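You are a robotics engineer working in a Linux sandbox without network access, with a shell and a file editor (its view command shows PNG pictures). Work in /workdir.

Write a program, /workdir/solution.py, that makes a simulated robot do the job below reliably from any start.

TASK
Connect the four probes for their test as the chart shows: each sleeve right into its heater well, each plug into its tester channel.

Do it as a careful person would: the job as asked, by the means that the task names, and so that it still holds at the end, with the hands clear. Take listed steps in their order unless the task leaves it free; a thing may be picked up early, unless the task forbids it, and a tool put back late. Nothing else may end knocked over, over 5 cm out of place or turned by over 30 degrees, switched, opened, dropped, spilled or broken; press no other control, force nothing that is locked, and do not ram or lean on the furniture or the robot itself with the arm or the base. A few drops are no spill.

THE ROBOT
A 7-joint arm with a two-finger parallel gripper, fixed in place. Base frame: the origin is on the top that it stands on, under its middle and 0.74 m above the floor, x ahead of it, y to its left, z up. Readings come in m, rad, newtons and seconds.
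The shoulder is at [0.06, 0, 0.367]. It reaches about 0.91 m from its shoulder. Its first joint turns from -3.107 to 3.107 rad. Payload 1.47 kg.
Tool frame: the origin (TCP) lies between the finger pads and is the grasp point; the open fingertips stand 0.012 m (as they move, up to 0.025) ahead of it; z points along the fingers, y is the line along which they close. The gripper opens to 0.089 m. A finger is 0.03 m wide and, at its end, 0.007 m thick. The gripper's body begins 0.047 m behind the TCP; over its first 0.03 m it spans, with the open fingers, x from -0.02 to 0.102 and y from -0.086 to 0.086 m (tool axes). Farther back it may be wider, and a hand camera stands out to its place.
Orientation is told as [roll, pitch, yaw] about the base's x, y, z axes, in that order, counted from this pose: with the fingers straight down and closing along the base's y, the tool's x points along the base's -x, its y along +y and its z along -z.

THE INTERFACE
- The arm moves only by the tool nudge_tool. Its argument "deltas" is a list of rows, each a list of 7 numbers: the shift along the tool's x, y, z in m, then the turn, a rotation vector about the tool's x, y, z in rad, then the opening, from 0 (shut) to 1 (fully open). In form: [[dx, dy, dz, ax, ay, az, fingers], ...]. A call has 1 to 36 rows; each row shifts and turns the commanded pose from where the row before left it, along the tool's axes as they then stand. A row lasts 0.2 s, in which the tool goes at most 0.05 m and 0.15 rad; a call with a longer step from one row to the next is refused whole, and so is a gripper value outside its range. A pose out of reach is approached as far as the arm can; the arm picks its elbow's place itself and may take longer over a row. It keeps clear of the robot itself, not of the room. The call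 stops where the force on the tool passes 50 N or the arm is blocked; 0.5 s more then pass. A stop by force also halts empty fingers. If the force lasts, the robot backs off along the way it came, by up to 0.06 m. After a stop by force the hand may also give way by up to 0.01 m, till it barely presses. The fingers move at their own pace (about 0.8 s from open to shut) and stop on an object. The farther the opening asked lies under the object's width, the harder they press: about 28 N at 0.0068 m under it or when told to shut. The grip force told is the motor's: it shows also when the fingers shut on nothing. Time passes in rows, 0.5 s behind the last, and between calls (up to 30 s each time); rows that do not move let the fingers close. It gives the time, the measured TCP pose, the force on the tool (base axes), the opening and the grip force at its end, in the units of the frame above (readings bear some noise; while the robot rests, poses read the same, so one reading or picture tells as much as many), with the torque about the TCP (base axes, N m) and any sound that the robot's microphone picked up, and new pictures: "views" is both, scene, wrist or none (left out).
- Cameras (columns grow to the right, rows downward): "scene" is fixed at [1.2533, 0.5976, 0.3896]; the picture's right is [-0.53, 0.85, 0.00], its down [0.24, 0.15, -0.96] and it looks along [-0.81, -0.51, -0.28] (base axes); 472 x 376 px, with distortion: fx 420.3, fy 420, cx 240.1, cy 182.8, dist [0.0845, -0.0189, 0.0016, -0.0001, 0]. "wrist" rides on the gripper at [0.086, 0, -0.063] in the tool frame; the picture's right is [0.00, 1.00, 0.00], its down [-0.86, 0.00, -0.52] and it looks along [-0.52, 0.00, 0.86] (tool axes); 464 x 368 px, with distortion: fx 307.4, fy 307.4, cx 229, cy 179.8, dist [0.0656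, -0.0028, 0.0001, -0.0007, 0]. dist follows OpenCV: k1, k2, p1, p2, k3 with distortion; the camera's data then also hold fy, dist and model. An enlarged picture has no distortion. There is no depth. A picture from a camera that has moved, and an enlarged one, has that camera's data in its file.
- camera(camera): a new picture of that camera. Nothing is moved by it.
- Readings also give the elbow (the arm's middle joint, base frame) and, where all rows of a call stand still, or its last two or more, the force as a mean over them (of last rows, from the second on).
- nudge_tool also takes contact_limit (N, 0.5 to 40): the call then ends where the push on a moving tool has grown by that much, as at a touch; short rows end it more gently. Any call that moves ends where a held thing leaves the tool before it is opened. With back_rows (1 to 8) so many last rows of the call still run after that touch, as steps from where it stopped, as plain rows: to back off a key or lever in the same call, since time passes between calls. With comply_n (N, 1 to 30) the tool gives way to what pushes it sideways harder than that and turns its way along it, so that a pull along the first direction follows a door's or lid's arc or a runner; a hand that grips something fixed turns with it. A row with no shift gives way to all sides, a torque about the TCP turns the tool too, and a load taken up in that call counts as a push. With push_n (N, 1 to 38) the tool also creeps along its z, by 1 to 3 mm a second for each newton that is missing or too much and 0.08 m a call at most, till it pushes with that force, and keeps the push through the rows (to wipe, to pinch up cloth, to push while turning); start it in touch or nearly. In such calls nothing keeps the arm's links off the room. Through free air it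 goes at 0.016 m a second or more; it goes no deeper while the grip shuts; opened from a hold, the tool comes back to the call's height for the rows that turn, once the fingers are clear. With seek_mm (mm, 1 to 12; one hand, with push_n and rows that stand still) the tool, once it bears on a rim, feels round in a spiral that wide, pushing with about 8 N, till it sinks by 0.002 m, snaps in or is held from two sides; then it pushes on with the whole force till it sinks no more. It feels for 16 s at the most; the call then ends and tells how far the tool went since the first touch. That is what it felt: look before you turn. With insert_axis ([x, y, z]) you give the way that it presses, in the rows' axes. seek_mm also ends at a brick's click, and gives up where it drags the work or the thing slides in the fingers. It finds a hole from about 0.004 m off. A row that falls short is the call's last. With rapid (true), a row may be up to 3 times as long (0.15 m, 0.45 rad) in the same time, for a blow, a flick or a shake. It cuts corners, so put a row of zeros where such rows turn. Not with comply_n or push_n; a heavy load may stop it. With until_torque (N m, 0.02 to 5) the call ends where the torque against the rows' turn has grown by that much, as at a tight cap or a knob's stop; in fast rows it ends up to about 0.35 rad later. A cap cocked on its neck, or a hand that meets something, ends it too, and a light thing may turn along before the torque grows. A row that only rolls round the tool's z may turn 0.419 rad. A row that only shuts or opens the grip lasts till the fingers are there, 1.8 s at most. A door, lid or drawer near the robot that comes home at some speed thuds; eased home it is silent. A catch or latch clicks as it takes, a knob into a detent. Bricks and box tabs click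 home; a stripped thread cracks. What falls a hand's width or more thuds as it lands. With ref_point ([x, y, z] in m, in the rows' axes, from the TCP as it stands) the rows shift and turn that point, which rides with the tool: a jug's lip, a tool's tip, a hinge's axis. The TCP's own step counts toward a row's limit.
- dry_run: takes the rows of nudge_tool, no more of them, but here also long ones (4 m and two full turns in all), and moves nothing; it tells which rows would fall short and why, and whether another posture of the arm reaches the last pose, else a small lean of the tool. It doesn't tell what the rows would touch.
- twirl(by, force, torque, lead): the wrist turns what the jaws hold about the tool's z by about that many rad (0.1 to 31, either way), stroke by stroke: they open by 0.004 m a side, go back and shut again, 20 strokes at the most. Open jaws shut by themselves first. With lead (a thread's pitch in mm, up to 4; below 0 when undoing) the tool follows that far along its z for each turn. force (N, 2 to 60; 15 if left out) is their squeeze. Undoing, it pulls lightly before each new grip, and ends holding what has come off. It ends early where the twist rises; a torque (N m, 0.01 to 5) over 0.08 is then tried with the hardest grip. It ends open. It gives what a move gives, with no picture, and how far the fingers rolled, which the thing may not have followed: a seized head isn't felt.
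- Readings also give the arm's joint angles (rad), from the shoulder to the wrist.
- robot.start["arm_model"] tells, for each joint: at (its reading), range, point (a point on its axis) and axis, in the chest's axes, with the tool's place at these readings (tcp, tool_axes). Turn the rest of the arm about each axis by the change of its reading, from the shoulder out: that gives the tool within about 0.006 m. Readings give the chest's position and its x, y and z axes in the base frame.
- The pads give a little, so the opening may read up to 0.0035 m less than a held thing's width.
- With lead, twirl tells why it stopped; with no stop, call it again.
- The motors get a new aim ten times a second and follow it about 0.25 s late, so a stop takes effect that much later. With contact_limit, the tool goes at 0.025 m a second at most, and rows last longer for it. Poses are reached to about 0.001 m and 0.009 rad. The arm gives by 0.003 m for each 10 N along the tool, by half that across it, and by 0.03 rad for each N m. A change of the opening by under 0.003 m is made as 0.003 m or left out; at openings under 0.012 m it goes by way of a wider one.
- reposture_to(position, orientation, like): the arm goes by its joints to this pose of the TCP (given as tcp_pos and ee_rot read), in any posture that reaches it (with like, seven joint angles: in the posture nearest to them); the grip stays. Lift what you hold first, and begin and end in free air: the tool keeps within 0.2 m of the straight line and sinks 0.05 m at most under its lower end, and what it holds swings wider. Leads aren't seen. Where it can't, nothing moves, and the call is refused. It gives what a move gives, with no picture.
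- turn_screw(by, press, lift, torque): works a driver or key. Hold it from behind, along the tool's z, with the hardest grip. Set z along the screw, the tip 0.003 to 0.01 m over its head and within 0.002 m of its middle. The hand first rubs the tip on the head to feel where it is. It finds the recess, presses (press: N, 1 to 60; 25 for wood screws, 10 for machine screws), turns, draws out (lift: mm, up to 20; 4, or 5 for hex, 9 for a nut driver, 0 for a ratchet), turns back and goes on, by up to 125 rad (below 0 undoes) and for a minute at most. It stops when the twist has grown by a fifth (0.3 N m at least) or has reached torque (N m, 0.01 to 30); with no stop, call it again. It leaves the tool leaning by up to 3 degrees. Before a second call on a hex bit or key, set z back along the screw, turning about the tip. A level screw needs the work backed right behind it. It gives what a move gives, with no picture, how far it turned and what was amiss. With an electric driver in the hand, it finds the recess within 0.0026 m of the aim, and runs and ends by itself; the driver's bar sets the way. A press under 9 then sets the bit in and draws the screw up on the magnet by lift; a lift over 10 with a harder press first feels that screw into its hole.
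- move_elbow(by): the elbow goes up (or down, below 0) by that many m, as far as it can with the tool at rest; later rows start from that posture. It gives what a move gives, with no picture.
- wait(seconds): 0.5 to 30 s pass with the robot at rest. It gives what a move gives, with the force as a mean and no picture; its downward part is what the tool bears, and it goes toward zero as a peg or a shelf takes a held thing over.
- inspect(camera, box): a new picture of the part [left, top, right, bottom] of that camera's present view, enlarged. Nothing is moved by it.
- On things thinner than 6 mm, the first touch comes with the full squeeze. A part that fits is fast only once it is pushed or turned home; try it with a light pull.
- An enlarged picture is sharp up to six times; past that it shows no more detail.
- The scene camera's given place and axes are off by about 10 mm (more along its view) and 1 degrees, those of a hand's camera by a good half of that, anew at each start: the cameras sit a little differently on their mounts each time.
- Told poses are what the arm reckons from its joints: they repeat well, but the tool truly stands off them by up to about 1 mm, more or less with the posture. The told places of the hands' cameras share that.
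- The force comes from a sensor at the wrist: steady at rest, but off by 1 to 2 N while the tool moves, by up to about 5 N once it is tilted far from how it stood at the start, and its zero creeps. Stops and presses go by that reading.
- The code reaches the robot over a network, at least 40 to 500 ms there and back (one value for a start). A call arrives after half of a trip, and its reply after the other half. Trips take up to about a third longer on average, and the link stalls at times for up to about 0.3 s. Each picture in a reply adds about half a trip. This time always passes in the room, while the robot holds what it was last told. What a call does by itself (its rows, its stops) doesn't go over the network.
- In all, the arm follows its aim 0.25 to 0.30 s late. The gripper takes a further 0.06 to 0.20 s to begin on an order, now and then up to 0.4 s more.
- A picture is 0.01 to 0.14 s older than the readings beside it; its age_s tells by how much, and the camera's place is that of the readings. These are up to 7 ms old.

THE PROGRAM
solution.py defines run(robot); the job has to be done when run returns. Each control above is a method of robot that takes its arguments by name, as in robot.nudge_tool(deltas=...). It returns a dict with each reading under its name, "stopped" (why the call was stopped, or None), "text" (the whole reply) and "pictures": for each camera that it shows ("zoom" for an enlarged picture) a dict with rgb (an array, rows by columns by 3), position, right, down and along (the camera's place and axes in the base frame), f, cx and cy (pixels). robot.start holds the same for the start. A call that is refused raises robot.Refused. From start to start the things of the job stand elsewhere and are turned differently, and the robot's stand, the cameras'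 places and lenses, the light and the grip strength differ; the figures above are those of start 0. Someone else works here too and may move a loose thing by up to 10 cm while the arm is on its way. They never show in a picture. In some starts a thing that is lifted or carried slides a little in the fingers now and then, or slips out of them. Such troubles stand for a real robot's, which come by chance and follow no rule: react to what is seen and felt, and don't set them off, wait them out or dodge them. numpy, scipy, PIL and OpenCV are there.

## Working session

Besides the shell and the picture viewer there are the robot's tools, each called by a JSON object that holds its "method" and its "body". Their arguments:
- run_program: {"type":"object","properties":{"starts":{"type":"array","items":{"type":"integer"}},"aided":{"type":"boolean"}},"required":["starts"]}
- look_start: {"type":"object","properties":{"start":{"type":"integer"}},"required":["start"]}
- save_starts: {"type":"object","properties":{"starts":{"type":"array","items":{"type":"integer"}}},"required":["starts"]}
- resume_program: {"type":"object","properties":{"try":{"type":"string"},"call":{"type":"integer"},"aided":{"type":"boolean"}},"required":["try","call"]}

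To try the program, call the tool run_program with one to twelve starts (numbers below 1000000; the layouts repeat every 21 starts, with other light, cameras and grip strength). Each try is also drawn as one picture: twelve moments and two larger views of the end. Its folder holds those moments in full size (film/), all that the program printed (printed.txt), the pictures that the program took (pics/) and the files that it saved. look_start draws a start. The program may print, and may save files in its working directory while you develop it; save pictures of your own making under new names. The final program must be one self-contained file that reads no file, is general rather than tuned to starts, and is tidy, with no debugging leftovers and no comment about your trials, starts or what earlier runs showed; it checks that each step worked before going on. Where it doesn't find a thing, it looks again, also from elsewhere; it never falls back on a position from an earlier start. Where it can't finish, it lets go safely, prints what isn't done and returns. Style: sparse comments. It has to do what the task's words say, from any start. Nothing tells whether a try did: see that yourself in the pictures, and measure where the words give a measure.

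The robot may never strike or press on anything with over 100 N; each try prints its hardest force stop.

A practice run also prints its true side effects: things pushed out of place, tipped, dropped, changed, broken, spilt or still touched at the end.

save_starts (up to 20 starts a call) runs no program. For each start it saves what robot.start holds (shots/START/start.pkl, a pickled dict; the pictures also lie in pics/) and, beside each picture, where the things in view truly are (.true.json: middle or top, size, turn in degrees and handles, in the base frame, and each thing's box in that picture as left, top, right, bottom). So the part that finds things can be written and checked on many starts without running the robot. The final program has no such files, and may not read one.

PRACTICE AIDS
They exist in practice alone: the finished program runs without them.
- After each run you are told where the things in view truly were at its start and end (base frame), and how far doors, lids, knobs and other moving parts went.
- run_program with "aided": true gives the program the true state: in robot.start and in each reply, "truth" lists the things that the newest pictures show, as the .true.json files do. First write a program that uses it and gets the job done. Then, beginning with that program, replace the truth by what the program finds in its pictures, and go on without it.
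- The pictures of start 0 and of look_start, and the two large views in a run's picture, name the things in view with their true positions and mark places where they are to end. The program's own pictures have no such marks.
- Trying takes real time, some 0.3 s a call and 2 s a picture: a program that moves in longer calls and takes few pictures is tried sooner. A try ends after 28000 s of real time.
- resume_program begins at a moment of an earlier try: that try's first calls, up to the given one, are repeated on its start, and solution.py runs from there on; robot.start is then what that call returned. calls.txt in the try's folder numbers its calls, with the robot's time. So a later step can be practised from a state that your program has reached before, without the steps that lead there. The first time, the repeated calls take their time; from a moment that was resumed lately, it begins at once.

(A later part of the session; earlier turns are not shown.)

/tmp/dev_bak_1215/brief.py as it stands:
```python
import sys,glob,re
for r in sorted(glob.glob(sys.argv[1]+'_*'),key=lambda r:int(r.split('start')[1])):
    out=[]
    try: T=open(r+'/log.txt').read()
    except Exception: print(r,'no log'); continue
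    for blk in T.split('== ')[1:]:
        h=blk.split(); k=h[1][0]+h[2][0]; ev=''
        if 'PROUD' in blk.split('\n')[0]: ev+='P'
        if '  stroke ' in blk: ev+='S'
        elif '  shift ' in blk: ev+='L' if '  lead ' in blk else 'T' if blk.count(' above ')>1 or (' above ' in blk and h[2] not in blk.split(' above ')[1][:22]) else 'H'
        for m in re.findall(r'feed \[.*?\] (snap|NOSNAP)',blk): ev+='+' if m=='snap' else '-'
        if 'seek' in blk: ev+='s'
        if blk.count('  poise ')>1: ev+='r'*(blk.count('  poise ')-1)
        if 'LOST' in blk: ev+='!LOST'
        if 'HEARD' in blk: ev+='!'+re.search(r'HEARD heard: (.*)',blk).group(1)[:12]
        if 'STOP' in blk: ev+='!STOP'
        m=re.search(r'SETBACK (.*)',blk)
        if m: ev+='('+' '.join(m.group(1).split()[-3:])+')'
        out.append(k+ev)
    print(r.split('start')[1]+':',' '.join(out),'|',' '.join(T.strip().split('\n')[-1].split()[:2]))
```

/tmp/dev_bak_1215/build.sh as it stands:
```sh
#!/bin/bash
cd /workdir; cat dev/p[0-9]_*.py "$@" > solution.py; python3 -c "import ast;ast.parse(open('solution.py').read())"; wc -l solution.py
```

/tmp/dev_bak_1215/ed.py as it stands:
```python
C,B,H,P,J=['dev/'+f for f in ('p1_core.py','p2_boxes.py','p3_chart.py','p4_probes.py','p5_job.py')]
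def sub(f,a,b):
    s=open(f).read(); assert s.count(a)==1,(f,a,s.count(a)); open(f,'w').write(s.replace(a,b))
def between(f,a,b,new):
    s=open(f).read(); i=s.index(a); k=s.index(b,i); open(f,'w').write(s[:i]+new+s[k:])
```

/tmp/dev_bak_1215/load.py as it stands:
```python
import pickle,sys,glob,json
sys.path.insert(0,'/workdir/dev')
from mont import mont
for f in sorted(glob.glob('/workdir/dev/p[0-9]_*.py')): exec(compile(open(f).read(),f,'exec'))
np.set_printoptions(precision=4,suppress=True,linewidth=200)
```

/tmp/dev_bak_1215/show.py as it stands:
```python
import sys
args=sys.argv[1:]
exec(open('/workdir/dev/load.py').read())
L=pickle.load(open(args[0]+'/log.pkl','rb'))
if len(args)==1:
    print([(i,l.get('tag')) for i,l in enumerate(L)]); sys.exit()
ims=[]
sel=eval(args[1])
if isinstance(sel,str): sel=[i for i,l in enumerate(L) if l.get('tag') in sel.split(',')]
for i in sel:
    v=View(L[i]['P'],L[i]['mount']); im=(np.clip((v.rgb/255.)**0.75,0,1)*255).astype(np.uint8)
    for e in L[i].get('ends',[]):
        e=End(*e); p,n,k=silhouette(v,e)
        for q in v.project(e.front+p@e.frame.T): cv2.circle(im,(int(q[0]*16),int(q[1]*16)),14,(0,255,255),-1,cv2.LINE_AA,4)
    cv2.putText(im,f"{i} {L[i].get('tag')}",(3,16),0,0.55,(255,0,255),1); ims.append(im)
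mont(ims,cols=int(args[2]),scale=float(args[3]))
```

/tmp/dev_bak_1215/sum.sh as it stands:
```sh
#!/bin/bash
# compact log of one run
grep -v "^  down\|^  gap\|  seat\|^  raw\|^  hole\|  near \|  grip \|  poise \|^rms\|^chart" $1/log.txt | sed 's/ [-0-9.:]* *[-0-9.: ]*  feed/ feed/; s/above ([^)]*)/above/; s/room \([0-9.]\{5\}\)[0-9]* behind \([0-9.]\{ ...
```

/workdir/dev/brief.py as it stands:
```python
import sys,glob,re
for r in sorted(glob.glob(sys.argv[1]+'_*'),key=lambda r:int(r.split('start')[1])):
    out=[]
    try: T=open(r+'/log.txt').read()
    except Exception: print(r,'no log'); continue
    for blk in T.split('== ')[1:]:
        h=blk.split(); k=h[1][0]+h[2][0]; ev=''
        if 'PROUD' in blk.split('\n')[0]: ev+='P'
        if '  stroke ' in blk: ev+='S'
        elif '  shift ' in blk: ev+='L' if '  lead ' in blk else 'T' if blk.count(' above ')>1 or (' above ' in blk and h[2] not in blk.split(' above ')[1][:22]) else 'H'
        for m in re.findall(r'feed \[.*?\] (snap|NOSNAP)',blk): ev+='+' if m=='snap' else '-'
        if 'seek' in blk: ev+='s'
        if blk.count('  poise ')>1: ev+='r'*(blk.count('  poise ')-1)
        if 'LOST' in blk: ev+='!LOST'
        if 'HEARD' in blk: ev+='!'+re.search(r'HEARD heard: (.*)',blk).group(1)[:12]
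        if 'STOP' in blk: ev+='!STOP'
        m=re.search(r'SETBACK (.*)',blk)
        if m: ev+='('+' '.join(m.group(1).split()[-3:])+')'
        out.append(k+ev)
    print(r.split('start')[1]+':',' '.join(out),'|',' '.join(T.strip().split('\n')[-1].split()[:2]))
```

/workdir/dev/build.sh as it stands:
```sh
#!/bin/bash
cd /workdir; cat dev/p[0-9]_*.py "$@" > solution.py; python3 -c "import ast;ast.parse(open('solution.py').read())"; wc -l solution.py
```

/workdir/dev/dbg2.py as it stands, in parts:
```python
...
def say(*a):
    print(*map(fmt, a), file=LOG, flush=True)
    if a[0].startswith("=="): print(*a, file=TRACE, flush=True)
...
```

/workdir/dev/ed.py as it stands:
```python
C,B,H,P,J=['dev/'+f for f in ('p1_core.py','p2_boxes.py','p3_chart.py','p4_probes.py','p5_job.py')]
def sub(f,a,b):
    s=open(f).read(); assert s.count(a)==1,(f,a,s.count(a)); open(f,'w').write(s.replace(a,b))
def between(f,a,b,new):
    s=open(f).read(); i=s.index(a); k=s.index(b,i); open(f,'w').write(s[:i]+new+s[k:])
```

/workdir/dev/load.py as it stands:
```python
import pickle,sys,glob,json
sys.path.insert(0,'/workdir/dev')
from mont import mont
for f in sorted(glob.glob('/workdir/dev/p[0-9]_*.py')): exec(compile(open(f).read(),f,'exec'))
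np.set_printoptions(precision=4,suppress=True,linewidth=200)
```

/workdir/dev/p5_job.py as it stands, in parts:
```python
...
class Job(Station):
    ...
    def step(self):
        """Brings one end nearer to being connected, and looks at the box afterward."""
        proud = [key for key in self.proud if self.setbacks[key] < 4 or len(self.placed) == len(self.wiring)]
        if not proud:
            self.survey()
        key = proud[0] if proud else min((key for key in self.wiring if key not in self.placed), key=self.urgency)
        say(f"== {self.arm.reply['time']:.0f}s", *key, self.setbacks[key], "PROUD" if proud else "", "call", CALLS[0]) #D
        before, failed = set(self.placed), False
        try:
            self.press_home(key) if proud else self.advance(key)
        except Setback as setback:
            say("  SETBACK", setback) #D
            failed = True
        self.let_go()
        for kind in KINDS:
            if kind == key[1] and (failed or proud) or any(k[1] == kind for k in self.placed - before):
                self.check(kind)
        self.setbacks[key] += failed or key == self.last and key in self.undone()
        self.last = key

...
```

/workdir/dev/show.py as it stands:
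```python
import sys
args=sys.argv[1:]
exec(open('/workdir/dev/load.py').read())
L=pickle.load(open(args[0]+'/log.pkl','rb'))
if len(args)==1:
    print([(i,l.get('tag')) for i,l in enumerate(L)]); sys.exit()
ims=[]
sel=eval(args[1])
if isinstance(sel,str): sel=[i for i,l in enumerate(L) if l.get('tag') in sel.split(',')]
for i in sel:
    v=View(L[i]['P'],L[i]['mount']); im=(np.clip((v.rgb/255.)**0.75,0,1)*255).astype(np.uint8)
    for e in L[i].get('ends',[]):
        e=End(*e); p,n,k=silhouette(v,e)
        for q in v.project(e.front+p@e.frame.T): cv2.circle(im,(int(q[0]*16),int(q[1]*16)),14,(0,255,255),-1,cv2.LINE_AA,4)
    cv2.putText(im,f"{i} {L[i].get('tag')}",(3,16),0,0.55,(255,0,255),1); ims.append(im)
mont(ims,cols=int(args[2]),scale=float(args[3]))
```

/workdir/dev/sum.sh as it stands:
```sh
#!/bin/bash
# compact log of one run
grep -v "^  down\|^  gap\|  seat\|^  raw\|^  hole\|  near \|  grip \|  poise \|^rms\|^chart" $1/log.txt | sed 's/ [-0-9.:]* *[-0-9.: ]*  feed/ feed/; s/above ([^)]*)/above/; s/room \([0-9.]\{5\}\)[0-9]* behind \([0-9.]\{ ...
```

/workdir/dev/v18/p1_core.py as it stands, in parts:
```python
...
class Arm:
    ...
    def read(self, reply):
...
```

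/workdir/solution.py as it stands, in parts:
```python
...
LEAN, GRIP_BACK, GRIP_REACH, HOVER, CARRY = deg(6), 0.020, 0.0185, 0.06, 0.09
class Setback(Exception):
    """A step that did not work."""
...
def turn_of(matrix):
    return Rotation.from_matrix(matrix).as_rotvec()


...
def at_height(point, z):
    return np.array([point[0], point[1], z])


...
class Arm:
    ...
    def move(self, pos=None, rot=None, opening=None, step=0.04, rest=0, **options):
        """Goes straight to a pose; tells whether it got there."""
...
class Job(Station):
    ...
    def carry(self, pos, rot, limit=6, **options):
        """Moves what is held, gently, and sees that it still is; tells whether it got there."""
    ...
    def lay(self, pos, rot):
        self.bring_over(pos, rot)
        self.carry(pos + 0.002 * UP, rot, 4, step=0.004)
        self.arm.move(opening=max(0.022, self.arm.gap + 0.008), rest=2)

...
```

View /tmp/m.png

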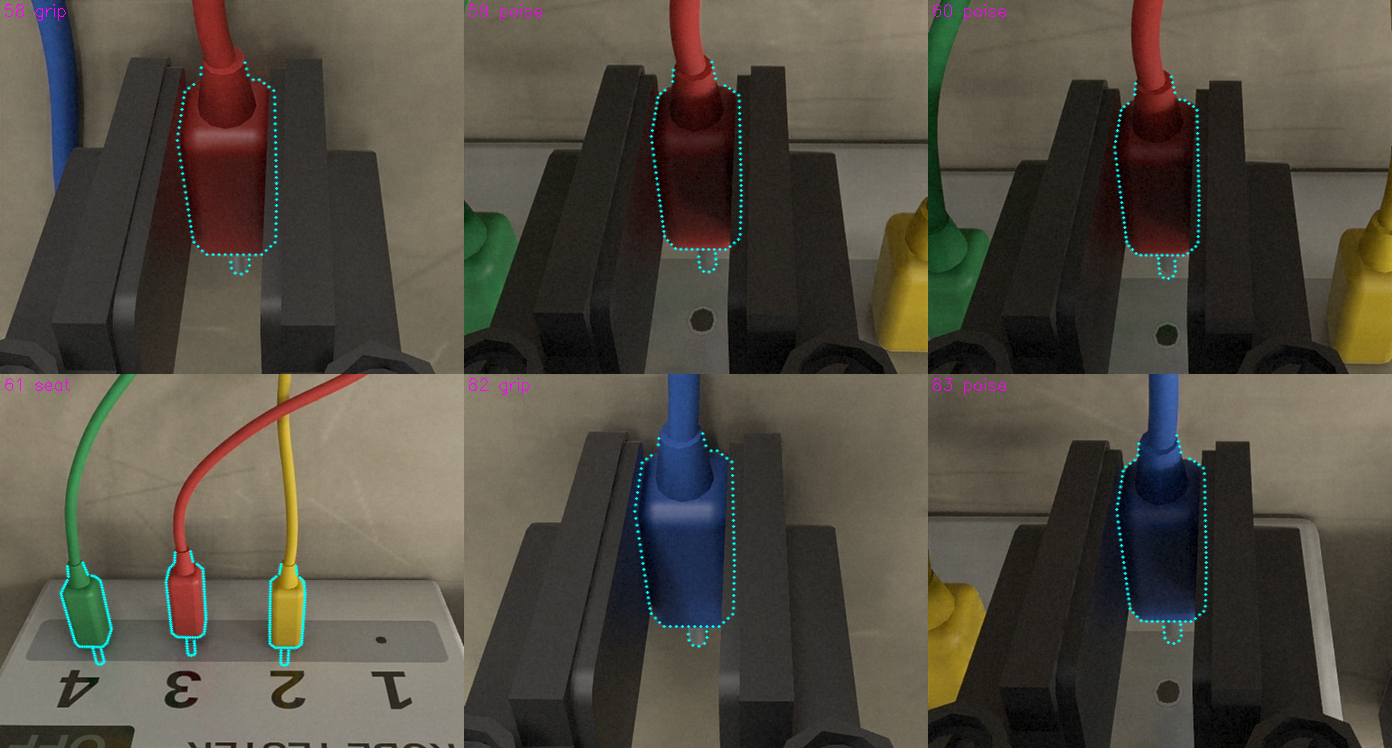

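```bash
cd /workdir; python3 - <<'EOF'
exec(open('dev/ed.py').read())
sub(J,'''        except Setback as setback:
            say("  SETBACK", setback) #D
''','''        except (Setback, self.arm.robot.Refused):
            say("  SETBACK", sys.exc_info()[1]) #D
''')
EOF
dev/build.sh dev/dbg2.py
```

```text
1519 solution.py
```

{"method": "run_program", "body": {"starts": [215,214,5010,5011,5012,5013,5014,5015,5016,5017,5018,5019]}}

```text
start 215: the program ran to its end; ended at 818 s after 564 calls; force stops 0; side effects: none; picture: runs/034_start215/film.png
truly, at the start (base frame, m): red probe lead middle [0.515, 0.057, 0.004]; red probe sleeve middle [0.734, 0.098, 0.007], turned 44.0 degrees; red jack plug middle [0.335, -0.052, 0.007], turned 179.0 degrees; blue probe lead middle [0.454, 0.191, 0.003]; blue probe sleeve middle [0.676, 0.152, 0.006], turned -17.0 degrees; blue jack plug middle [0.238, 0.206, 0.007], turned -124.0 degrees; green probe lead middle [0.436, 0.024, 0.003]; green probe sleeve middle [0.66, 0.037, 0.007], turned 6.0 degrees; green jack plug middle [0.219, 0.015, 0.007], turned 178.0 degrees; yellow probe lead middle [0.56, 0.169, 0.003]; yellow probe sleeve middle [0.783, 0.202, 0.007], turned 1.0 degrees; yellow jack plug middle [0.346, 0.132, 0.007], turned -174.0 degrees; test chart middle [0.628, -0.309, 0.173], turned 180.0 degrees
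truly, at the end (base frame, m): red probe lead middle [0.581, 0.048, 0.028]; red probe sleeve middle [0.73, -0.046, 0.045], turned 94.0 degrees; red jack plug middle [0.43, -0.037, 0.045], turned 150.0 degrees; blue probe lead middle [0.601, 0.073, 0.022]; blue probe sleeve middle [0.69, -0.046, 0.045], turned 47.0 degrees; blue jack plug middle [0.51, -0.037, 0.045], turned 141.0 degrees; green probe lead middle [0.521, 0.058, 0.021]; green probe sleeve middle [0.65, -0.046, 0.045], turned 133.0 degrees; green jack plug middle [0.39, -0.037, 0.045], turned 101.0 degrees; yellow probe lead middle [0.539, 0.075, 0.022]; yellow probe sleeve middle [0.61, -0.046, 0.045], turned 104.0 degrees; yellow jack plug middle [0.47, -0.037, 0.045], turned 48.0 degrees; test chart middle [0.628, -0.309, 0.173], turned 180.0 degrees
All four probes are connected as the chart shows.

start 214: the program ran to its end; ended at 1085 s after 646 calls; force stops 0; side effects: none; picture: runs/034_start214/film.png
truly, at the start (base frame, m): red probe lead middle [0.542, 0.177, 0.004]; red probe sleeve middle [0.758, 0.215, 0.007], turned -15.0 degrees; red jack plug middle [0.345, 0.096, 0.007], turned -101.0 degrees; blue probe lead middle [0.431, 0.212, 0.003]; blue probe sleeve middle [0.656, 0.233, 0.007], turned 5.0 degrees; blue jack plug middle [0.215, 0.193, 0.007], turned -171.0 degrees; green probe lead middle [0.436, 0.122, 0.004]; green probe sleeve middle [0.661, 0.118, 0.007], turned -45.0 degrees; green jack plug middle [0.22, 0.135, 0.007], turned -129.0 degrees; yellow probe lead middle [0.608, 0.165, 0.003]; yellow probe sleeve middle [0.832, 0.15, 0.007], turned -11.0 degrees; yellow jack plug middle [0.392, 0.181, 0.007], turned 179.0 degrees
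truly, at the end (base frame, m): red probe lead middle [0.58, 0.147, 0.025]; red probe sleeve middle [0.73, 0.054, 0.045], turned 0.0 degrees; red jack plug middle [0.43, 0.063, 0.045], turned 179.0 degrees; blue probe lead middle [0.603, 0.174, 0.022]; blue probe sleeve middle [0.69, 0.054, 0.045], turned 119.0 degrees; blue jack plug middle [0.51, 0.063, 0.045], turned 69.0 degrees; green probe lead middle [0.521, 0.159, 0.021]; green probe sleeve middle [0.65, 0.054, 0.045], turned 112.0 degrees; green jack plug middle [0.39, 0.063, 0.045], turned 123.0 degrees; yellow probe lead middle [0.537, 0.171, 0.021]; yellow probe sleeve middle [0.61, 0.054, 0.045], turned 147.0 degrees; yellow jack plug middle [0.47, 0.063, 0.045], turned 105.0 degrees; test chart middle [0.491, -0.212, 0.173], turned 177.0 degrees
All four probes are connected as the chart shows.

start 5010: the program ran to its end; ended at 901 s after 595 calls; force stops 0; side effects: none; picture: runs/034_start5010/film.png
truly, at the start (base frame, m): red probe lead middle [0.386, 0.198, 0.003]; red probe sleeve middle [0.612, 0.188, 0.007], turned 9.0 degrees; red jack plug middle [0.17, 0.205, 0.007], turned 145.0 degrees; blue probe lead middle [0.485, 0.429, 0.003]; blue probe sleeve middle [0.711, 0.432, 0.007], turned 1.0 degrees; blue jack plug middle [0.268, 0.427, 0.007], turned -174.0 degrees; green probe lead middle [0.603, 0.22, 0.003]; green probe sleeve middle [0.827, 0.255, 0.007], turned 22.0 degrees; green jack plug middle [0.389, 0.184, 0.007], turned -168.0 degrees; yellow probe lead middle [0.484, 0.353, 0.003]; yellow probe sleeve middle [0.709, 0.379, 0.007], turned 0.0 degrees; yellow jack plug middle [0.269, 0.327, 0.007], turned -168.0 degrees; test chart middle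 [0.463, -0.123, 0.173], turned -179.0 degrees
truly, at the end (base frame, m): red probe lead middle [0.531, 0.246, 0.023]; red probe sleeve middle [0.68, 0.154, 0.045], turned 107.0 degrees; red jack plug middle [0.38, 0.163, 0.045], turned 110.0 degrees; blue probe lead middle [0.553, 0.273, 0.022]; blue probe sleeve middle [0.64, 0.154, 0.045], turned 58.0 degrees; blue jack plug middle [0.46, 0.163, 0.045], turned 133.0 degrees; green probe lead middle [0.472, 0.258, 0.021]; green probe sleeve middle [0.6, 0.154, 0.045], turned 96.0 degrees; green jack plug middle [0.34, 0.163, 0.045], turned 70.0 degrees; yellow probe lead middle [0.489, 0.275, 0.021]; yellow probe sleeve middle [0.56, 0.154, 0.045], turned 102.0 degrees; yellow jack plug middle [0.42, 0.163, 0.045], turned 118.0 degrees; test chart middle [0.463, -0.123, 0.173], turned -179.0 degrees
truly, parts that move: flat sample box right side turns from 90 (shut) to 0 (open) degrees: 0 at the start, 0 to 0 on the way, 0 at the end; flat sample box right back ear turns from 90 (shut) to 0 (open) degrees: 0 at the start, 0 to 0 on the way, 0 at the end; flat sample box right front ear turns from 90 (shut) to 0 (open) degrees: -0 at the start, -0 to -0 on the way, -0 at the end
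All four probes are connected as the chart shows.

start 5011: the program ran to its end; ended at 945 s after 557 calls; force stops 0; side effects: none; picture: runs/034_start5011/film.png
truly, at the start (base frame, m): red probe lead middle [0.619, 0.1, 0.003]; red probe sleeve middle [0.837, 0.16, 0.007], turned 24.0 degrees; red jack plug middle [0.41, 0.052, 0.007], turned 166.0 degrees; blue probe lead middle [0.598, 0.144, 0.004]; blue probe sleeve middle [0.819, 0.101, 0.006], turned -13.0 degrees; blue jack plug middle [0.383, 0.171, 0.007], turned 162.0 degrees; green probe lead middle [0.511, 0.126, 0.006]; green probe sleeve middle [0.715, 0.219, 0.009], turned 15.0 degrees; green jack plug middle [0.304, 0.061, 0.007], turned 170.0 degrees; yellow probe lead middle [0.469, 0.211, 0.003]; yellow probe sleeve middle [0.693, 0.181, 0.007], turned 143.0 degrees; yellow jack plug middle [0.254, 0.238, 0.007], turned 179.0 degrees; box of nitrile gloves middle [-0.2, 0.53, 0.357], turned 90.0 degrees
truly, at the end (base frame, m): red probe lead middle [0.529, 0.096, 0.025]; red probe sleeve middle [0.68, 0.004, 0.045], turned 59.0 degrees; red jack plug middle [0.38, 0.013, 0.045], turned 58.0 degrees; blue probe lead middle [0.557, 0.117, 0.022]; blue probe sleeve middle [0.64, 0.004, 0.045], turned 20.0 degrees; blue jack plug middle [0.46, 0.013, 0.045], turned 169.0 degrees; green probe lead middle [0.486, 0.101, 0.028]; green probe sleeve middle [0.6, 0.004, 0.045], turned 6.0 degrees; green jack plug middle [0.34, 0.013, 0.045], turned 66.0 degrees; yellow probe lead middle [0.49, 0.125, 0.023]; yellow probe sleeve middle [0.56, 0.004, 0.045], turned 167.0 degrees; yellow jack plug middle [0.42, 0.013, 0.045], turned 120.0 degrees; test chart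 middle [0.533, -0.272, 0.173], turned 179.0 degrees
truly, parts that move: flat sample box right side turns from 90 (shut) to 0 (open) degrees: 0 at the start, 0 to 0 on the way, 0 at the end; flat sample box right back ear turns from 90 (shut) to 0 (open) degrees: 0 at the start, 0 to 0 on the way, 0 at the end
All four probes are connected as the chart shows.

start 5012: the program ran to its end; ended at 647 s after 452 calls; force stops 0; side effects: none; picture: runs/034_start5012/film.png
truly, at the start (base frame, m): red probe lead middle [0.471, 0.094, 0.003]; red probe sleeve middle [0.697, 0.11, 0.007], turned 14.0 degrees; red jack plug middle [0.256, 0.068, 0.007], turned 160.0 degrees; blue probe lead middle [0.438, 0.19, 0.003]; blue probe sleeve middle [0.66, 0.235, 0.007], turned 12.0 degrees; blue jack plug middle [0.225, 0.147, 0.007], turned -165.0 degrees; green probe lead middle [0.633, 0.053, 0.003]; green probe sleeve middle [0.858, 0.068, 0.007], turned 7.0 degrees; green jack plug middle [0.416, 0.039, 0.007], turned -179.0 degrees; yellow probe lead middle [0.582, 0.131, 0.003]; yellow probe sleeve middle [0.807, 0.105, 0.007], turned -13.0 degrees; yellow jack plug middle [0.366, 0.155, 0.007], turned 179.0 degrees
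truly, at the end (base frame, m): red probe lead middle [0.581, 0.048, 0.027]; red probe sleeve middle [0.73, -0.046, 0.045], turned 96.0 degrees; red jack plug middle [0.43, -0.037, 0.045], turned 63.0 degrees; blue probe lead middle [0.603, 0.074, 0.023]; blue probe sleeve middle [0.69, -0.046, 0.045], turned 91.0 degrees; blue jack plug middle [0.51, -0.037, 0.045], turned 71.0 degrees; green probe lead middle [0.522, 0.058, 0.021]; green probe sleeve middle [0.65, -0.046, 0.045], turned 64.0 degrees; green jack plug middle [0.39, -0.037, 0.045], turned 35.0 degrees; yellow probe lead middle [0.539, 0.075, 0.021]; yellow probe sleeve middle [0.61, -0.046, 0.045], turned 132.0 degrees; yellow jack plug middle [0.47, -0.037, 0.045], turned 128.0 degrees; test chart middle [0.6, -0.305, 0.173], turned -175.0 degrees
All four probes are connected as the chart shows.

start 5013: the program ran to its end; ended at 1044 s after 581 calls; force stops 0; side effects: none; picture: runs/034_start5013/film.png
truly, at the start (base frame, m): red probe lead middle [0.608, 0.207, 0.003]; red probe sleeve middle [0.831, 0.165, 0.007], turned 2.0 degrees; red jack plug middle [0.395, 0.247, 0.007], turned 113.0 degrees; blue probe lead middle [0.597, 0.338, 0.003]; blue probe sleeve middle [0.823, 0.338, 0.007], turned 0.0 degrees; blue jack plug middle [0.38, 0.339, 0.007], turned -175.0 degrees; green probe lead middle [0.45, 0.212, 0.003]; green probe sleeve middle [0.676, 0.204, 0.006], turned -1.0 degrees; green jack plug middle [0.234, 0.224, 0.007], turned 140.0 degrees; yellow probe lead middle [0.473, 0.32, 0.003]; yellow probe sleeve middle [0.698, 0.33, 0.007], turned -4.0 degrees; yellow jack plug middle [0.256, 0.308, 0.007], turned -171.0 degrees
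truly, at the end (base frame, m): red probe lead middle [0.581, 0.195, 0.023]; red probe sleeve middle [0.73, 0.104, 0.045], turned 135.0 degrees; red jack plug middle [0.43, 0.113, 0.045], turned 88.0 degrees; blue probe lead middle [0.604, 0.224, 0.022]; blue probe sleeve middle [0.69, 0.104, 0.045], turned 77.0 degrees; blue jack plug middle [0.51, 0.113, 0.045], turned 90.0 degrees; green probe lead middle [0.522, 0.208, 0.021]; green probe sleeve middle [0.65, 0.104, 0.045], turned 59.0 degrees; green jack plug middle [0.39, 0.113, 0.045], turned 39.0 degrees; yellow probe lead middle [0.539, 0.225, 0.021]; yellow probe sleeve middle [0.61, 0.104, 0.045], turned 121.0 degrees; yellow jack plug middle [0.47, 0.113, 0.045], turned 103.0 degrees; test chart middle [0.439, -0.148, 0.173], turned 179.0 degrees
All four probes are connected as the chart shows.

start 5014: the program ran to its end; ended at 742 s after 509 calls; force stops 0; side effects: none; picture: runs/034_start5014/film.png
truly, at the start (base frame, m): red probe lead middle [0.361, 0.154, 0.003]; red probe sleeve middle [0.576, 0.123, 0.007], turned 4.0 degrees; red jack plug middle [0.153, 0.182, 0.007], turned 147.0 degrees; blue probe lead middle [0.397, 0.248, 0.003]; blue probe sleeve middle [0.623, 0.228, 0.007], turned -5.0 degrees; blue jack plug middle [0.181, 0.268, 0.007], turned -180.0 degrees; green probe lead middle [0.516, 0.187, 0.005]; green probe sleeve middle [0.735, 0.145, 0.007], turned -31.0 degrees; green jack plug middle [0.31, 0.178, 0.009], turned -105.0 degrees; yellow probe lead middle [0.42, 0.161, 0.004]; yellow probe sleeve middle [0.645, 0.175, 0.007], turned -123.0 degrees; yellow jack plug middle [0.205, 0.138, 0.007], turned -119.0 degrees; test chart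 middle [0.367, -0.191, 0.173], turned 173.0 degrees
truly, at the end (base frame, m): red probe lead middle [0.478, 0.143, 0.025]; red probe sleeve middle [0.63, 0.054, 0.045], turned 56.0 degrees; red jack plug middle [0.33, 0.063, 0.045], turned 72.0 degrees; blue probe lead middle [0.503, 0.173, 0.022]; blue probe sleeve middle [0.59, 0.054, 0.045], turned 41.0 degrees; blue jack plug middle [0.41, 0.063, 0.045], turned 119.0 degrees; green probe lead middle [0.421, 0.16, 0.025]; green probe sleeve middle [0.55, 0.054, 0.045], turned 97.0 degrees; green jack plug middle [0.29, 0.063, 0.045], turned 83.0 degrees; yellow probe lead middle [0.429, 0.161, 0.023]; yellow probe sleeve middle [0.51, 0.054, 0.045], turned 73.0 degrees; yellow jack plug middle [0.37, 0.063, 0.045], turned 108.0 degrees; test chart middle [0.367, -0.191, 0.173], turned 173.0 degrees
truly, parts that move: flat sample box right side turns from 90 (shut) to 0 (open) degrees: 0 at the start, 0 to 0 on the way, 0 at the end; flat sample box right back ear turns from 90 (shut) to 0 (open) degrees: 0 at the start, 0 to 0 on the way, 0 at the end; flat sample box right front ear turns from 90 (shut) to 0 (open) degrees: -0 at the start, -0 to -0 on the way, -0 at the end
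All four probes are connected as the chart shows.

start 5015: the program ran to its end; ended at 811 s after 485 calls; force stops 0; side effects: none; picture: runs/034_start5015/film.png
truly, at the start (base frame, m): red probe lead middle [0.494, 0.076, 0.003]; red probe sleeve middle [0.714, 0.126, 0.007], turned 25.0 degrees; red jack plug middle [0.282, 0.029, 0.007], turned 167.0 degrees; blue probe lead middle [0.524, 0.204, 0.003]; blue probe sleeve middle [0.748, 0.177, 0.007], turned 6.0 degrees; blue jack plug middle [0.308, 0.229, 0.007], turned 179.0 degrees; green probe lead middle [0.67, 0.018, 0.003]; green probe sleeve middle [0.893, -0.014, 0.007], turned -5.0 degrees; green jack plug middle [0.455, 0.049, 0.007], turned 169.0 degrees; yellow probe lead middle [0.638, 0.168, 0.003]; yellow probe sleeve middle [0.864, 0.159, 0.007], turned -9.0 degrees; yellow jack plug middle [0.421, 0.175, 0.007], turned -176.0 degrees; test chart middle [0.583, -0.299, 0.173], turned 173.0 degrees
truly, at the end (base frame, m): red probe lead middle [0.631, 0.048, 0.028]; red probe sleeve middle [0.78, -0.046, 0.045], turned 177.0 degrees; red jack plug middle [0.48, -0.037, 0.045], turned 114.0 degrees; blue probe lead middle [0.653, 0.074, 0.023]; blue probe sleeve middle [0.74, -0.046, 0.045], turned 140.0 degrees; blue jack plug middle [0.56, -0.037, 0.045], turned 76.0 degrees; green probe lead middle [0.571, 0.058, 0.021]; green probe sleeve middle [0.7, -0.046, 0.045], turned 93.0 degrees; green jack plug middle [0.44, -0.037, 0.045], turned 70.0 degrees; yellow probe lead middle [0.589, 0.075, 0.022]; yellow probe sleeve middle [0.66, -0.046, 0.045], turned 37.0 degrees; yellow jack plug middle [0.52, -0.037, 0.045], turned 57.0 degrees; test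 chart middle [0.583, -0.299, 0.173], turned 173.0 degrees
All four probes are connected as the chart shows.

start 5016: the program ran to its end; ended at 615 s after 445 calls; force stops 0; side effects: none; picture: runs/034_start5016/film.png
truly, at the start (base frame, m): red probe lead middle [0.56, 0.196, 0.004]; red probe sleeve middle [0.777, 0.134, 0.007], turned 23.0 degrees; red jack plug middle [0.352, 0.257, 0.007], turned 163.0 degrees; blue probe lead middle [0.508, 0.377, 0.003]; blue probe sleeve middle [0.734, 0.383, 0.007], turned 2.0 degrees; blue jack plug middle [0.291, 0.372, 0.007], turned -173.0 degrees; green probe lead middle [0.395, 0.214, 0.003]; green probe sleeve middle [0.619, 0.222, 0.007], turned 4.0 degrees; green jack plug middle [0.179, 0.204, 0.007], turned -172.0 degrees; yellow probe lead middle [0.551, 0.267, 0.003]; yellow probe sleeve middle [0.774, 0.232, 0.007], turned -16.0 degrees; yellow jack plug middle [0.336, 0.3, 0.007], turned 177.0 degrees; test chart middle [0.369, -0.151, 0.173], turned -176.0 degrees
truly, at the end (base frame, m): red probe lead middle [0.48, 0.197, 0.025]; red probe sleeve middle [0.63, 0.104, 0.045], turned 88.0 degrees; red jack plug middle [0.33, 0.113, 0.045], turned 102.0 degrees; blue probe lead middle [0.504, 0.223, 0.023]; blue probe sleeve middle [0.59, 0.104, 0.045], turned 43.0 degrees; blue jack plug middle [0.41, 0.113, 0.045], turned 139.0 degrees; green probe lead middle [0.421, 0.208, 0.022]; green probe sleeve middle [0.55, 0.104, 0.045], turned 117.0 degrees; green jack plug middle [0.29, 0.113, 0.045], turned 64.0 degrees; yellow probe lead middle [0.439, 0.225, 0.021]; yellow probe sleeve middle [0.51, 0.104, 0.045], turned 146.0 degrees; yellow jack plug middle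 [0.37, 0.113, 0.045], turned 78.0 degrees; test chart middle [0.369, -0.151, 0.173], turned -176.0 degrees
truly, parts that move: flat sample box right back ear turns from 90 (shut) to 0 (open) degrees: 0 at the start, 0 to 0 on the way, 0 at the end; flat sample box right side turns from 90 (shut) to 0 (open) degrees: 0 at the start, 0 to 0 on the way, 0 at the end; flat sample box right lid wing turns from 90 (shut) to 0 (open) degrees: 0 at the start, 0 to 0 on the way, 0 at the end
All four probes are connected as the chart shows.

start 5017: the program ran to its end; ended at 905 s after 541 calls; force stops 0; side effects: none; picture: runs/034_start5017/film.png
truly, at the start (base frame, m): red probe lead middle [0.651, 0.093, 0.003]; red probe sleeve middle [0.874, 0.056, 0.007], turned 1.0 degrees; red jack plug middle [0.436, 0.119, 0.007], turned 144.0 degrees; blue probe lead middle [0.453, 0.232, 0.003]; blue probe sleeve middle [0.674, 0.279, 0.007], turned 12.0 degrees; blue jack plug middle [0.241, 0.188, 0.007], turned -163.0 degrees; green probe lead middle [0.467, 0.151, 0.003]; green probe sleeve middle [0.692, 0.175, 0.007], turned 8.0 degrees; green jack plug middle [0.253, 0.119, 0.007], turned -172.0 degrees; yellow probe lead middle [0.55, 0.083, 0.003]; yellow probe sleeve middle [0.772, 0.041, 0.007], turned -18.0 degrees; yellow jack plug middle [0.336, 0.119, 0.007], turned 171.0 degrees
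truly, at the end (base frame, m): red probe lead middle [0.578, 0.096, 0.027]; red probe sleeve middle [0.73, 0.004, 0.045], turned -156.0 degrees; red jack plug middle [0.43, 0.013, 0.045], turned -1.0 degrees; blue probe lead middle [0.604, 0.123, 0.022]; blue probe sleeve middle [0.69, 0.004, 0.045], turned 50.0 degrees; blue jack plug middle [0.51, 0.013, 0.045], turned 96.0 degrees; green probe lead middle [0.521, 0.109, 0.023]; green probe sleeve middle [0.65, 0.004, 0.045], turned 145.0 degrees; green jack plug middle [0.39, 0.013, 0.045], turned 79.0 degrees; yellow probe lead middle [0.54, 0.109, 0.028]; yellow probe sleeve middle [0.61, 0.004, 0.045], turned 83.0 degrees; yellow jack plug middle [0.47, 0.013, 0.045], turned 137.0 degrees; test chart middle [0.572, -0.254, 0.173], turned -178.0 degrees
truly, parts that move: flat sample box right back ear turns from 90 (shut) to 0 (open) degrees: 0 at the start, 0 to 0 on the way, 0 at the end; flat sample box right side turns from 90 (shut) to 0 (open) degrees: 0 at the start, 0 to 0 on the way, 0 at the end
All four probes are connected as the chart shows.

start 5018: the program ran to its end; ended at 940 s after 608 calls; force stops 0; side effects: none; picture: runs/034_start5018/film.png
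truly, at the start (base frame, m): red probe lead middle [0.416, 0.191, 0.004]; red probe sleeve middle [0.638, 0.161, 0.007], turned -28.0 degrees; red jack plug middle [0.204, 0.228, 0.007], turned -168.0 degrees; blue probe lead middle [0.501, 0.359, 0.003]; blue probe sleeve middle [0.726, 0.345, 0.007], turned -3.0 degrees; blue jack plug middle [0.284, 0.373, 0.007], turned -178.0 degrees; green probe lead middle [0.427, 0.192, 0.003]; green probe sleeve middle [0.65, 0.204, 0.007], turned 7.0 degrees; yellow probe lead middle [0.535, 0.292, 0.003]; yellow probe sleeve middle [0.757, 0.248, 0.007], turned -18.0 degrees; yellow jack plug middle [0.322, 0.332, 0.007], turned 175.0 degrees
truly, at the end (base frame, m): red probe lead middle [0.535, 0.193, 0.029]; red probe sleeve middle [0.68, 0.105, 0.045], turned 19.0 degrees; red jack plug middle [0.38, 0.113, 0.045], turned 175.0 degrees; blue probe lead middle [0.548, 0.224, 0.022]; blue probe sleeve middle [0.64, 0.104, 0.045], turned 111.0 degrees; blue jack plug middle [0.46, 0.113, 0.045], turned 177.0 degrees; green probe lead middle [0.47, 0.209, 0.029]; green probe sleeve middle [0.6, 0.104, 0.045], turned 142.0 degrees; green jack plug middle [0.34, 0.113, 0.045], turned 71.0 degrees; yellow probe lead middle [0.476, 0.22, 0.021]; yellow probe sleeve middle [0.56, 0.104, 0.045], turned 139.0 degrees; yellow jack plug middle [0.42, 0.113, 0.045], turned -164.0 degrees; test chart middle [0.434, -0.136, 0.173], turned 179.0 degrees
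truly, parts that move: flat sample box right side turns from 90 (shut) to 0 (open) degrees: 0 at the start, 0 to 0 on the way, 0 at the end; flat sample box right front ear turns from 90 (shut) to 0 (open) degrees: -0 at the start, -0 to -0 on the way, -0 at the end; flat sample box right back ear turns from 90 (shut) to 0 (open) degrees: 0 at the start, 0 to 0 on the way, 0 at the end
All four probes are connected as the chart shows.

start 5019: the program ran to its end; ended at 1031 s after 658 calls; force stops 0; side effects: none; picture: runs/034_start5019/film.png
truly, at the start (base frame, m): red probe lead middle [0.436, 0.138, 0.003]; red probe sleeve middle [0.655, 0.08, 0.007], turned 163.0 degrees; red jack plug middle [0.227, 0.193, 0.007], turned 141.0 degrees; blue probe lead middle [0.434, 0.207, 0.003]; blue probe sleeve middle [0.659, 0.183, 0.007], turned -6.0 degrees; blue jack plug middle [0.218, 0.23, 0.007], turned 179.0 degrees; green probe lead middle [0.576, 0.043, 0.003]; green probe sleeve middle [0.8, 0.012, 0.007], turned -2.0 degrees; green jack plug middle [0.361, 0.073, 0.007], turned 163.0 degrees; yellow probe lead middle [0.643, 0.079, 0.003]; yellow probe sleeve middle [0.862, 0.127, 0.007], turned 10.0 degrees; yellow jack plug middle [0.43, 0.039, 0.007], turned -171.0 degrees
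truly, at the end (base frame, m): red probe lead middle [0.531, 0.099, 0.032]; red probe sleeve middle [0.68, 0.004, 0.045], turned 47.0 degrees; red jack plug middle [0.38, 0.013, 0.045], turned -25.0 degrees; blue probe lead middle [0.553, 0.124, 0.025]; blue probe sleeve middle [0.64, 0.004, 0.045], turned 146.0 degrees; blue jack plug middle [0.46, 0.013, 0.045], turned 62.0 degrees; green probe lead middle [0.46, 0.102, 0.026]; green probe sleeve middle [0.6, 0.004, 0.045], turned 178.0 degrees; green jack plug middle [0.34, 0.013, 0.045], turned 106.0 degrees; yellow probe lead middle [0.509, 0.118, 0.02]; yellow probe sleeve middle [0.56, 0.004, 0.045], turned 21.0 degrees; yellow jack plug middle [0.42, 0.013, 0.045], turned 26.0 degrees; test chart middle [0.579, -0.251, 0.173], turned 174.0 degrees
All four probes are connected as the chart shows.
```

```bash
cd /workdir; python3 dev/brief.py runs/034; grep -H "short" runs/034*/log.txt | cut -c1-140
```

```text
214: rpH gsH gs+ gpH gp+ rs+ rpS rpL(the fingers' way) ysL ys+r yp(as it lies) yp(as it lies) ypH yp+ rpH rp+ bs+ bp+ | END 1085.2
215: rpS rpS rpL rpH gs+ gp-r gpP+ rs+ rp+ ys+ yp+ bs+ bp+ | END 818.1
5010: gpS rsH gpH rsH rs+ rpH rp+ gsH gs+ gp+ ys+ yp+ bsL bs+ bp+ | END 901.2
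5011: rpH gpH rs+r rpH rp+ bs+ bp+ gsT gsH gsH gs+ gp+ ys+ yp+ | END 944.5
5012: gsL gs+ gp+ ys+ ypH yp+ rs+ rp+ bs+ bp+ | END 646.8
5013: rsL rs+ rpH rpH rpL rpL rp+ gs+ gp+ ysH ys+ yp+ bsL bs+ bp+ | END 1044.1
5014: rsH rs+ rpH rpH rp+ gs+r gp+ ys+ ypH yp+ bs+ bp+ | END 742.4
5015: gsL gs+ gpH gp+ rs+ rp+ ysL ys+ yp+ bs+ bp+ | END 810.4
5016: rs+ rp+ gs+ gp+ ys+ yp+ bsL bs+ bp+ | END 615.3
5017: ysH rsL rsH rs+ rpH rpH rp+ ys+ ypL yp+ gs+ gp+ bs+ bp+ | END 905.3
5018: rsH rs+ rp+ gs(where it was) gsH(lead is caught) ys+ yp+ bs+ bp+ gsL gp(where it was) gpL gsH(lead is caught) gsT gsL gs+ gp+ | END 940.4
5019: gsH ypS gs+ gp+ ys+ ypL ypH!pop(lead is caught) yp+ gp(as it lies) gpH gp+ rs+ rpH rp+ bs+ bp+ | END 1031.1
runs/034_start5013/log.txt:  short [0.2 0.4 1.7] [0.  0.3 0.4] stopped in row 16: the force on the tool changed by as much 
runs/034_start5013/log.txt:  short [0.1 0.1 1.9] [ 0.  -0.1  0.7] stopped in row 16: the force on the tool changed by as much 
runs/034_start5015/log.txt:  short [-0.3 0.2 2.0] [-0.3  0.   0.5] stopped in row 16: the force on the tool changed by as much 
runs/034_start5017/log.txt:  short [0.4 -1.5 2.0] [ 0.5 -0.3  0.8] stopped in row 16: the force on the tool changed by as much 
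runs/034_start5017/log.txt:  short [0.1 -0.4 4.1] [ 0.1  0.  -0.3] stopped in row 15: the force on the tool changed by as much 
runs/034_start5018/log.txt:  short [-0.8 -10.5 -1.6] [0.3 -3.1 -2.0] stopped in row 4: the force on the tool changed by as much a
runs/034_start5018/log.txt:  short [-9.5 -43.3 -2.9] [-0.8 -2.4 -0.2] stopped in row 6: the force on the tool changed by as much a
runs/034_start5019/log.txt:  short [6.8 -2.0 0.2] [3.6 -3.0 -1.8] stopped in row 8: the force on the tool changed by as much a
```

```bash
cd /workdir; dev/sum.sh runs/034_start5019 200 | grep -B14 -A6 "HEARD"; dev/sum.sh runs/034_start5018 200 | grep -B7 -A2 "lead is caught"; dev/sum.sh runs/033_start263 200 | grep -B7 -A2 "lead is caught"
```

```text
 [41] [42]loose yp(339,76,-160) rs(635,113,-7) bs(657,180,-10) bp(210,225,174) rp(194,195,166)
== 395s yellow plug 0  call 263
 [43]  above plug [339.9 82.1] -164 0.65 None False
 [44]  lead [0.594 0.147 0.007] -178.0 0.263
  landing [0.46  0.181 0.   ] [-193.1 -15.0] room 0.024 behind 0.262
  shift [0.577 0.154 0.025] -178.0 0.262958852428287 0.0 0.0245
 [45] [46]loose yp(354,72,-145) rs(635,113,-8) bs(656,179,-14) rp(194,195,165) bp(210,225,174)
== 440s yellow plug 0  call 286
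 [47]  above plug [354.7 77.3] -144 0.49 (0.0317, 0.027, 0.031, 0.0, 0.0) False
  landing [0.295 0.107 0.   ] [-158.8 -15.0] room 0.033 behind 0.031
  shift [0.326 0.119 0.032] -144.0 0.031 0.0 0.0317
  uncover 0.014
  short [6.8 -2.0 0.2] [3.6 -3.0 -1.8] stopped in row 8: the force on the tool changed by as much a
  SETBACK its lead is caught
  HEARD heard: pop
 [52] [53]loose yp(291,90,-162) bs(657,179,-14) gp(241,145,-169) rs(635,111,-12) rp(194,194,166) bp(211,225,174)
== 501s yellow plug 1  call 321
 [54]  above plug [291.5 95.5] -161 0.75 (0.0281, 0.027, 0.02, 0.0, 0.0) True
 feed [-0.021 -0.243] snap 
 [59] [60]loose bs(657,179,-14) gp(256,135,-153) bp(210,225,174) rp(194,195,166) rs(635,111,-12)
== 568s green plug 0  call 365
 [34]  SETBACK it is no longer where it was
 [36] [37]loose yp(314,228,171) gs(649,100,-6) ys(755,142,-12) gp(204,55,-175) bs(724,239,-4) bp(275,268,176)
== 253s green sleeve 1  call 181
 [38]  landing [0.654 0.235 0.   ] [-6.4 0.0] room 0.029 behind 0.02
  landing [0.654 0.235 0.   ] [-6.4 0.0] room 0.029 behind 0.02
  shift [0.631 0.237 0.032] -6.0 0.02 0.0 0.0317
  short [-0.8 -10.5 -1.6] [0.3 -3.1 -2.0] stopped in row 4: the force on the tool changed by as much a
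  SETBACK its lead is caught
 [40] [41]loose ys(755,144,-8) gs(650,118,-8) yp(313,228,169) bs(724,239,-4) gp(214,54,-167) bp(275,269,175)
== 297s yellow sleeve 0  call 205
--
 [80] [81]loose gs(514,106,-67) gp(435,74,-50)
== 681s green sleeve 2  call 444
 [82]  above sleeve [513.5 210.0] -68 0.59 (0.0317, 0.027, 0.031, 0.0, 0.0) False
  landing [0.549 0.309 0.   ] [6.6 75.0] room 0.030 behind 0.031
  landing [0.489 0.309 0.   ] [6.6 75.0] room 0.035 behind 0.031
  shift [0.515 0.306 0.032] -68.0 0.031 0.0 0.0317
  short [-9.5 -43.3 -2.9] [-0.8 -2.4 -0.2] stopped in row 6: the force on the tool changed by as much a
  SETBACK its lead is caught
 [84] [85]loose gp(438,79,-59) gs(528,128,-45)
== 722s green sleeve 3  call 467
 [49] [50]loose bs(654,254,-5) bp(206,286,176) gp(213,176,173) gs(655,102,-1)
== 488s green sleeve 0  call 313
 [51]  above sleeve [655.6 59.4] 0 0.74 (0.0303, 0.027, 0.02, 0.0, 0.0) False
  landing [0.67  0.072 0.   ] [-24.8 -15.0] room 0.030 behind 0.02
  landing [0.655 0.087 0.   ] [-14.8 -15.0] room 0.035 behind 0.02
  shift [0.649 0.081 0.032] -10.0 0.02 0.0 0.0317
  short [-2.4 -7.5 -3.8] [-0.6 -3.3 -0.9] stopped in row 3: the force on the tool changed by as much a
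  SETBACK its lead is caught
 [53] [54]loose bp(206,285,177) gs(669,105,-26) bs(655,254,-5) gp(231,171,176)
== 536s green sleeve 1  call 338
```

```bash
cd /workdir; python3 dev/show.py runs/034_start5019 "[45,47,52]" 3 1.0; cp /tmp/m.png /tmp/a.png; python3 dev/show.py runs/034_start5018 "[34,37,41]" 3 1.0; cp /tmp/m.png /tmp/b.png; python3 dev/show.py runs/033_start263 "[50,51,54]" 3 1.0; python3 -c "
import cv2,numpy as np
cv2.imwrite('/tmp/m.png',np.vstack([cv2.imread(f) for f in ('/tmp/a.png','/tmp/b.png','/tmp/m.png')]))"
```

```text
(no output)
```

View /tmp/m.png

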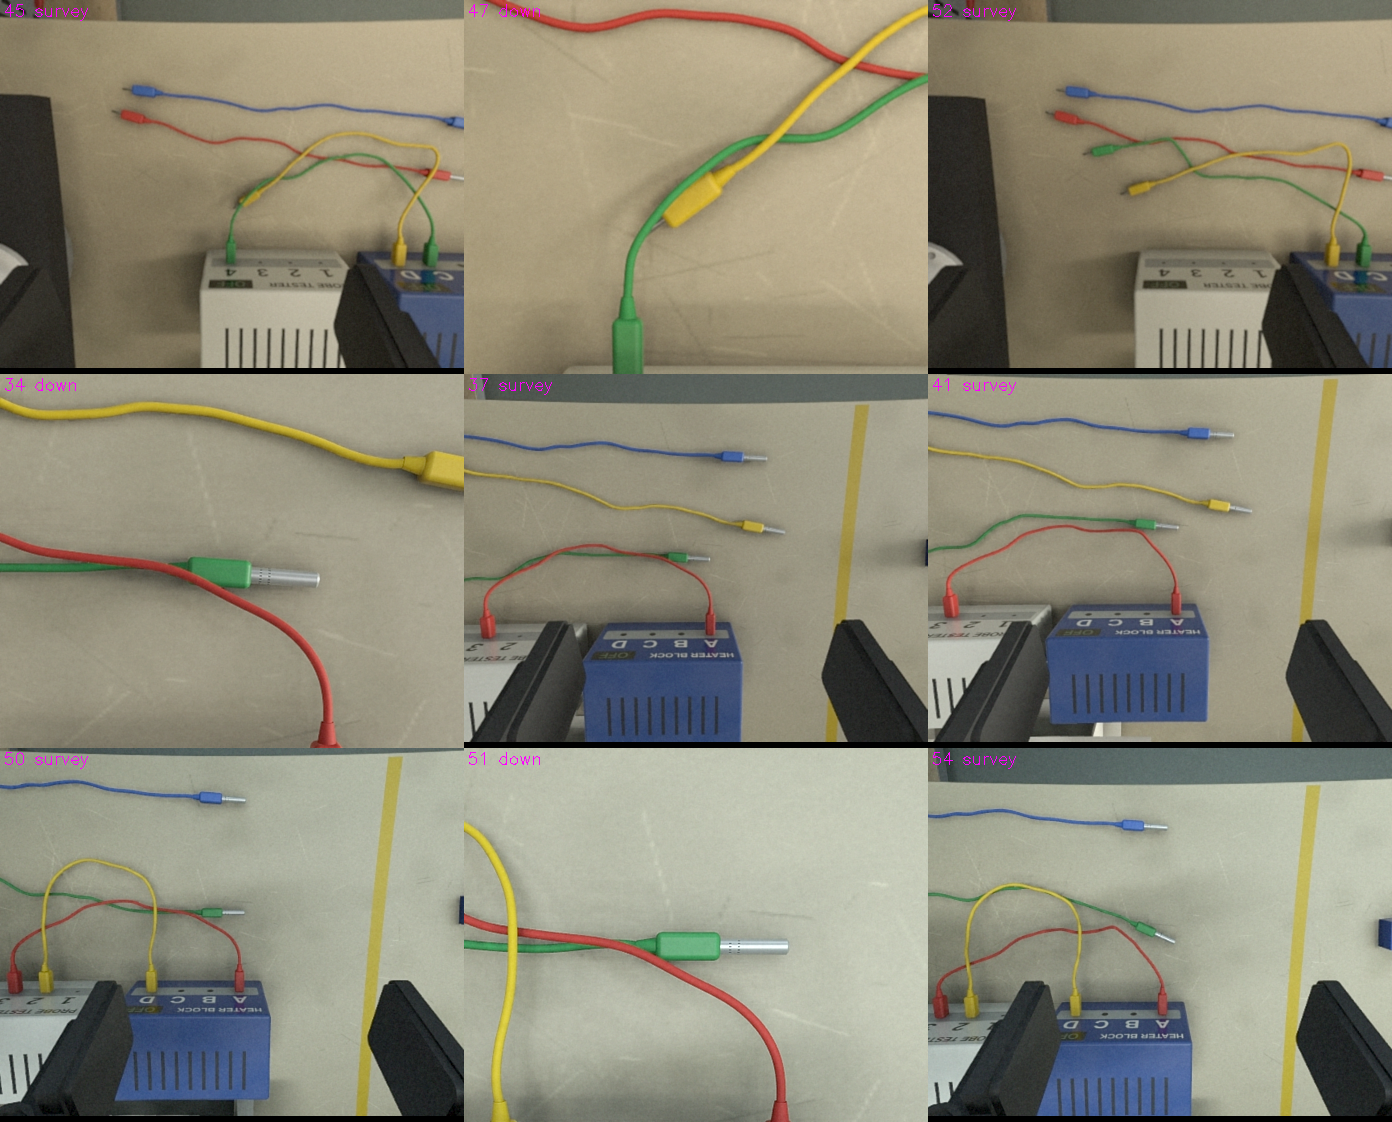

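```bash
cd /workdir; python3 - <<'EOF'
exec(open('dev/ed.py').read())
between(J,'''        for place, frame in ((here, facing), (near, facing)''','    def lay(self, pos, rot):','''        for place, frame in ((here, facing), (near, facing), (far, rot), (at_height(pos, CARRY), rot)):
            way = place - self.arm.aim
            moves = np.linalg.norm(way) > 0.003 or np.linalg.norm(turn_of(frame @ self.arm.rot.T)) > 0.03
            if moves and not self.carry(place, frame):
                self.arm.move(self.arm.aim - way * min(0.5, 0.012 / (np.linalg.norm(way) + 1e-6)), step=0.006)
                raise Setback("its lead is caught")

''')
EOF
cat > dev/final.sh <<'EOF'
#!/bin/bash
cd /workdir; cat dev/p[0-9]_*.py | grep -v '#D$' > solution.py; python3 -c "import ast;ast.parse(open('solution.py').read())"; wc -l solution.py
EOF
chmod +x dev/final.sh; grep -n '#D' dev/p*.py | grep -v '^[^:]*:[0-9]*: *\(say\|tag\|trace\)(' | cut -c1-220; dev/final.sh; awk 'length>120{print FILENAME": "FNR": "length}' solution.py; grep -n "say(\|tag(\|trace(\|#" solution.py
```

```text
dev/p1_core.py:117:        self.reply = reply #D
dev/p5_job.py:333:        if not there: say("  short", (self.arm.pos - pos) * 1000, self.arm.wrench[0], self.arm.stopped and self.arm.stopped[:60]) #D
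dev/p5_job.py:475:            self.eye.look(np.array([arm.pos + arm.rot @ tip - 0.08 * inward, hole + 0.012 * UP]), 3); tag("jam") #D
dev/p5_job.py:542:        grip, fit = next(self.handle_grips(end, sight), (None, False)); say("  above", key, end.kind, end.front[:2] * 1000, round(np.degrees(end.heading)), round(end.match, 2), grip and (grip.pos[2].rou
1437 solution.py
solution.py: 475: 121
solution.py: 526: 123
solution.py: 563: 125
solution.py: 685: 129
solution.py: 859: 124
solution.py: 860: 121
solution.py: 887: 122
solution.py: 888: 123
solution.py: 947: 132
solution.py: 951: 122
solution.py: 1152: 135
23:EDGEWISE = 0.016  # A wider grip holds the square handle by two opposite edges.
190:        # Folded up, the arm swings its elbow about in long turns unless it goes by its joints.
757:# behind: how far the gripped point is from the end's metal; covered: how much of the metal lies under another lead.
761:# Solids by two corners: the chart and the shelf in the bench's terms; the robot's plate, column and post.
```

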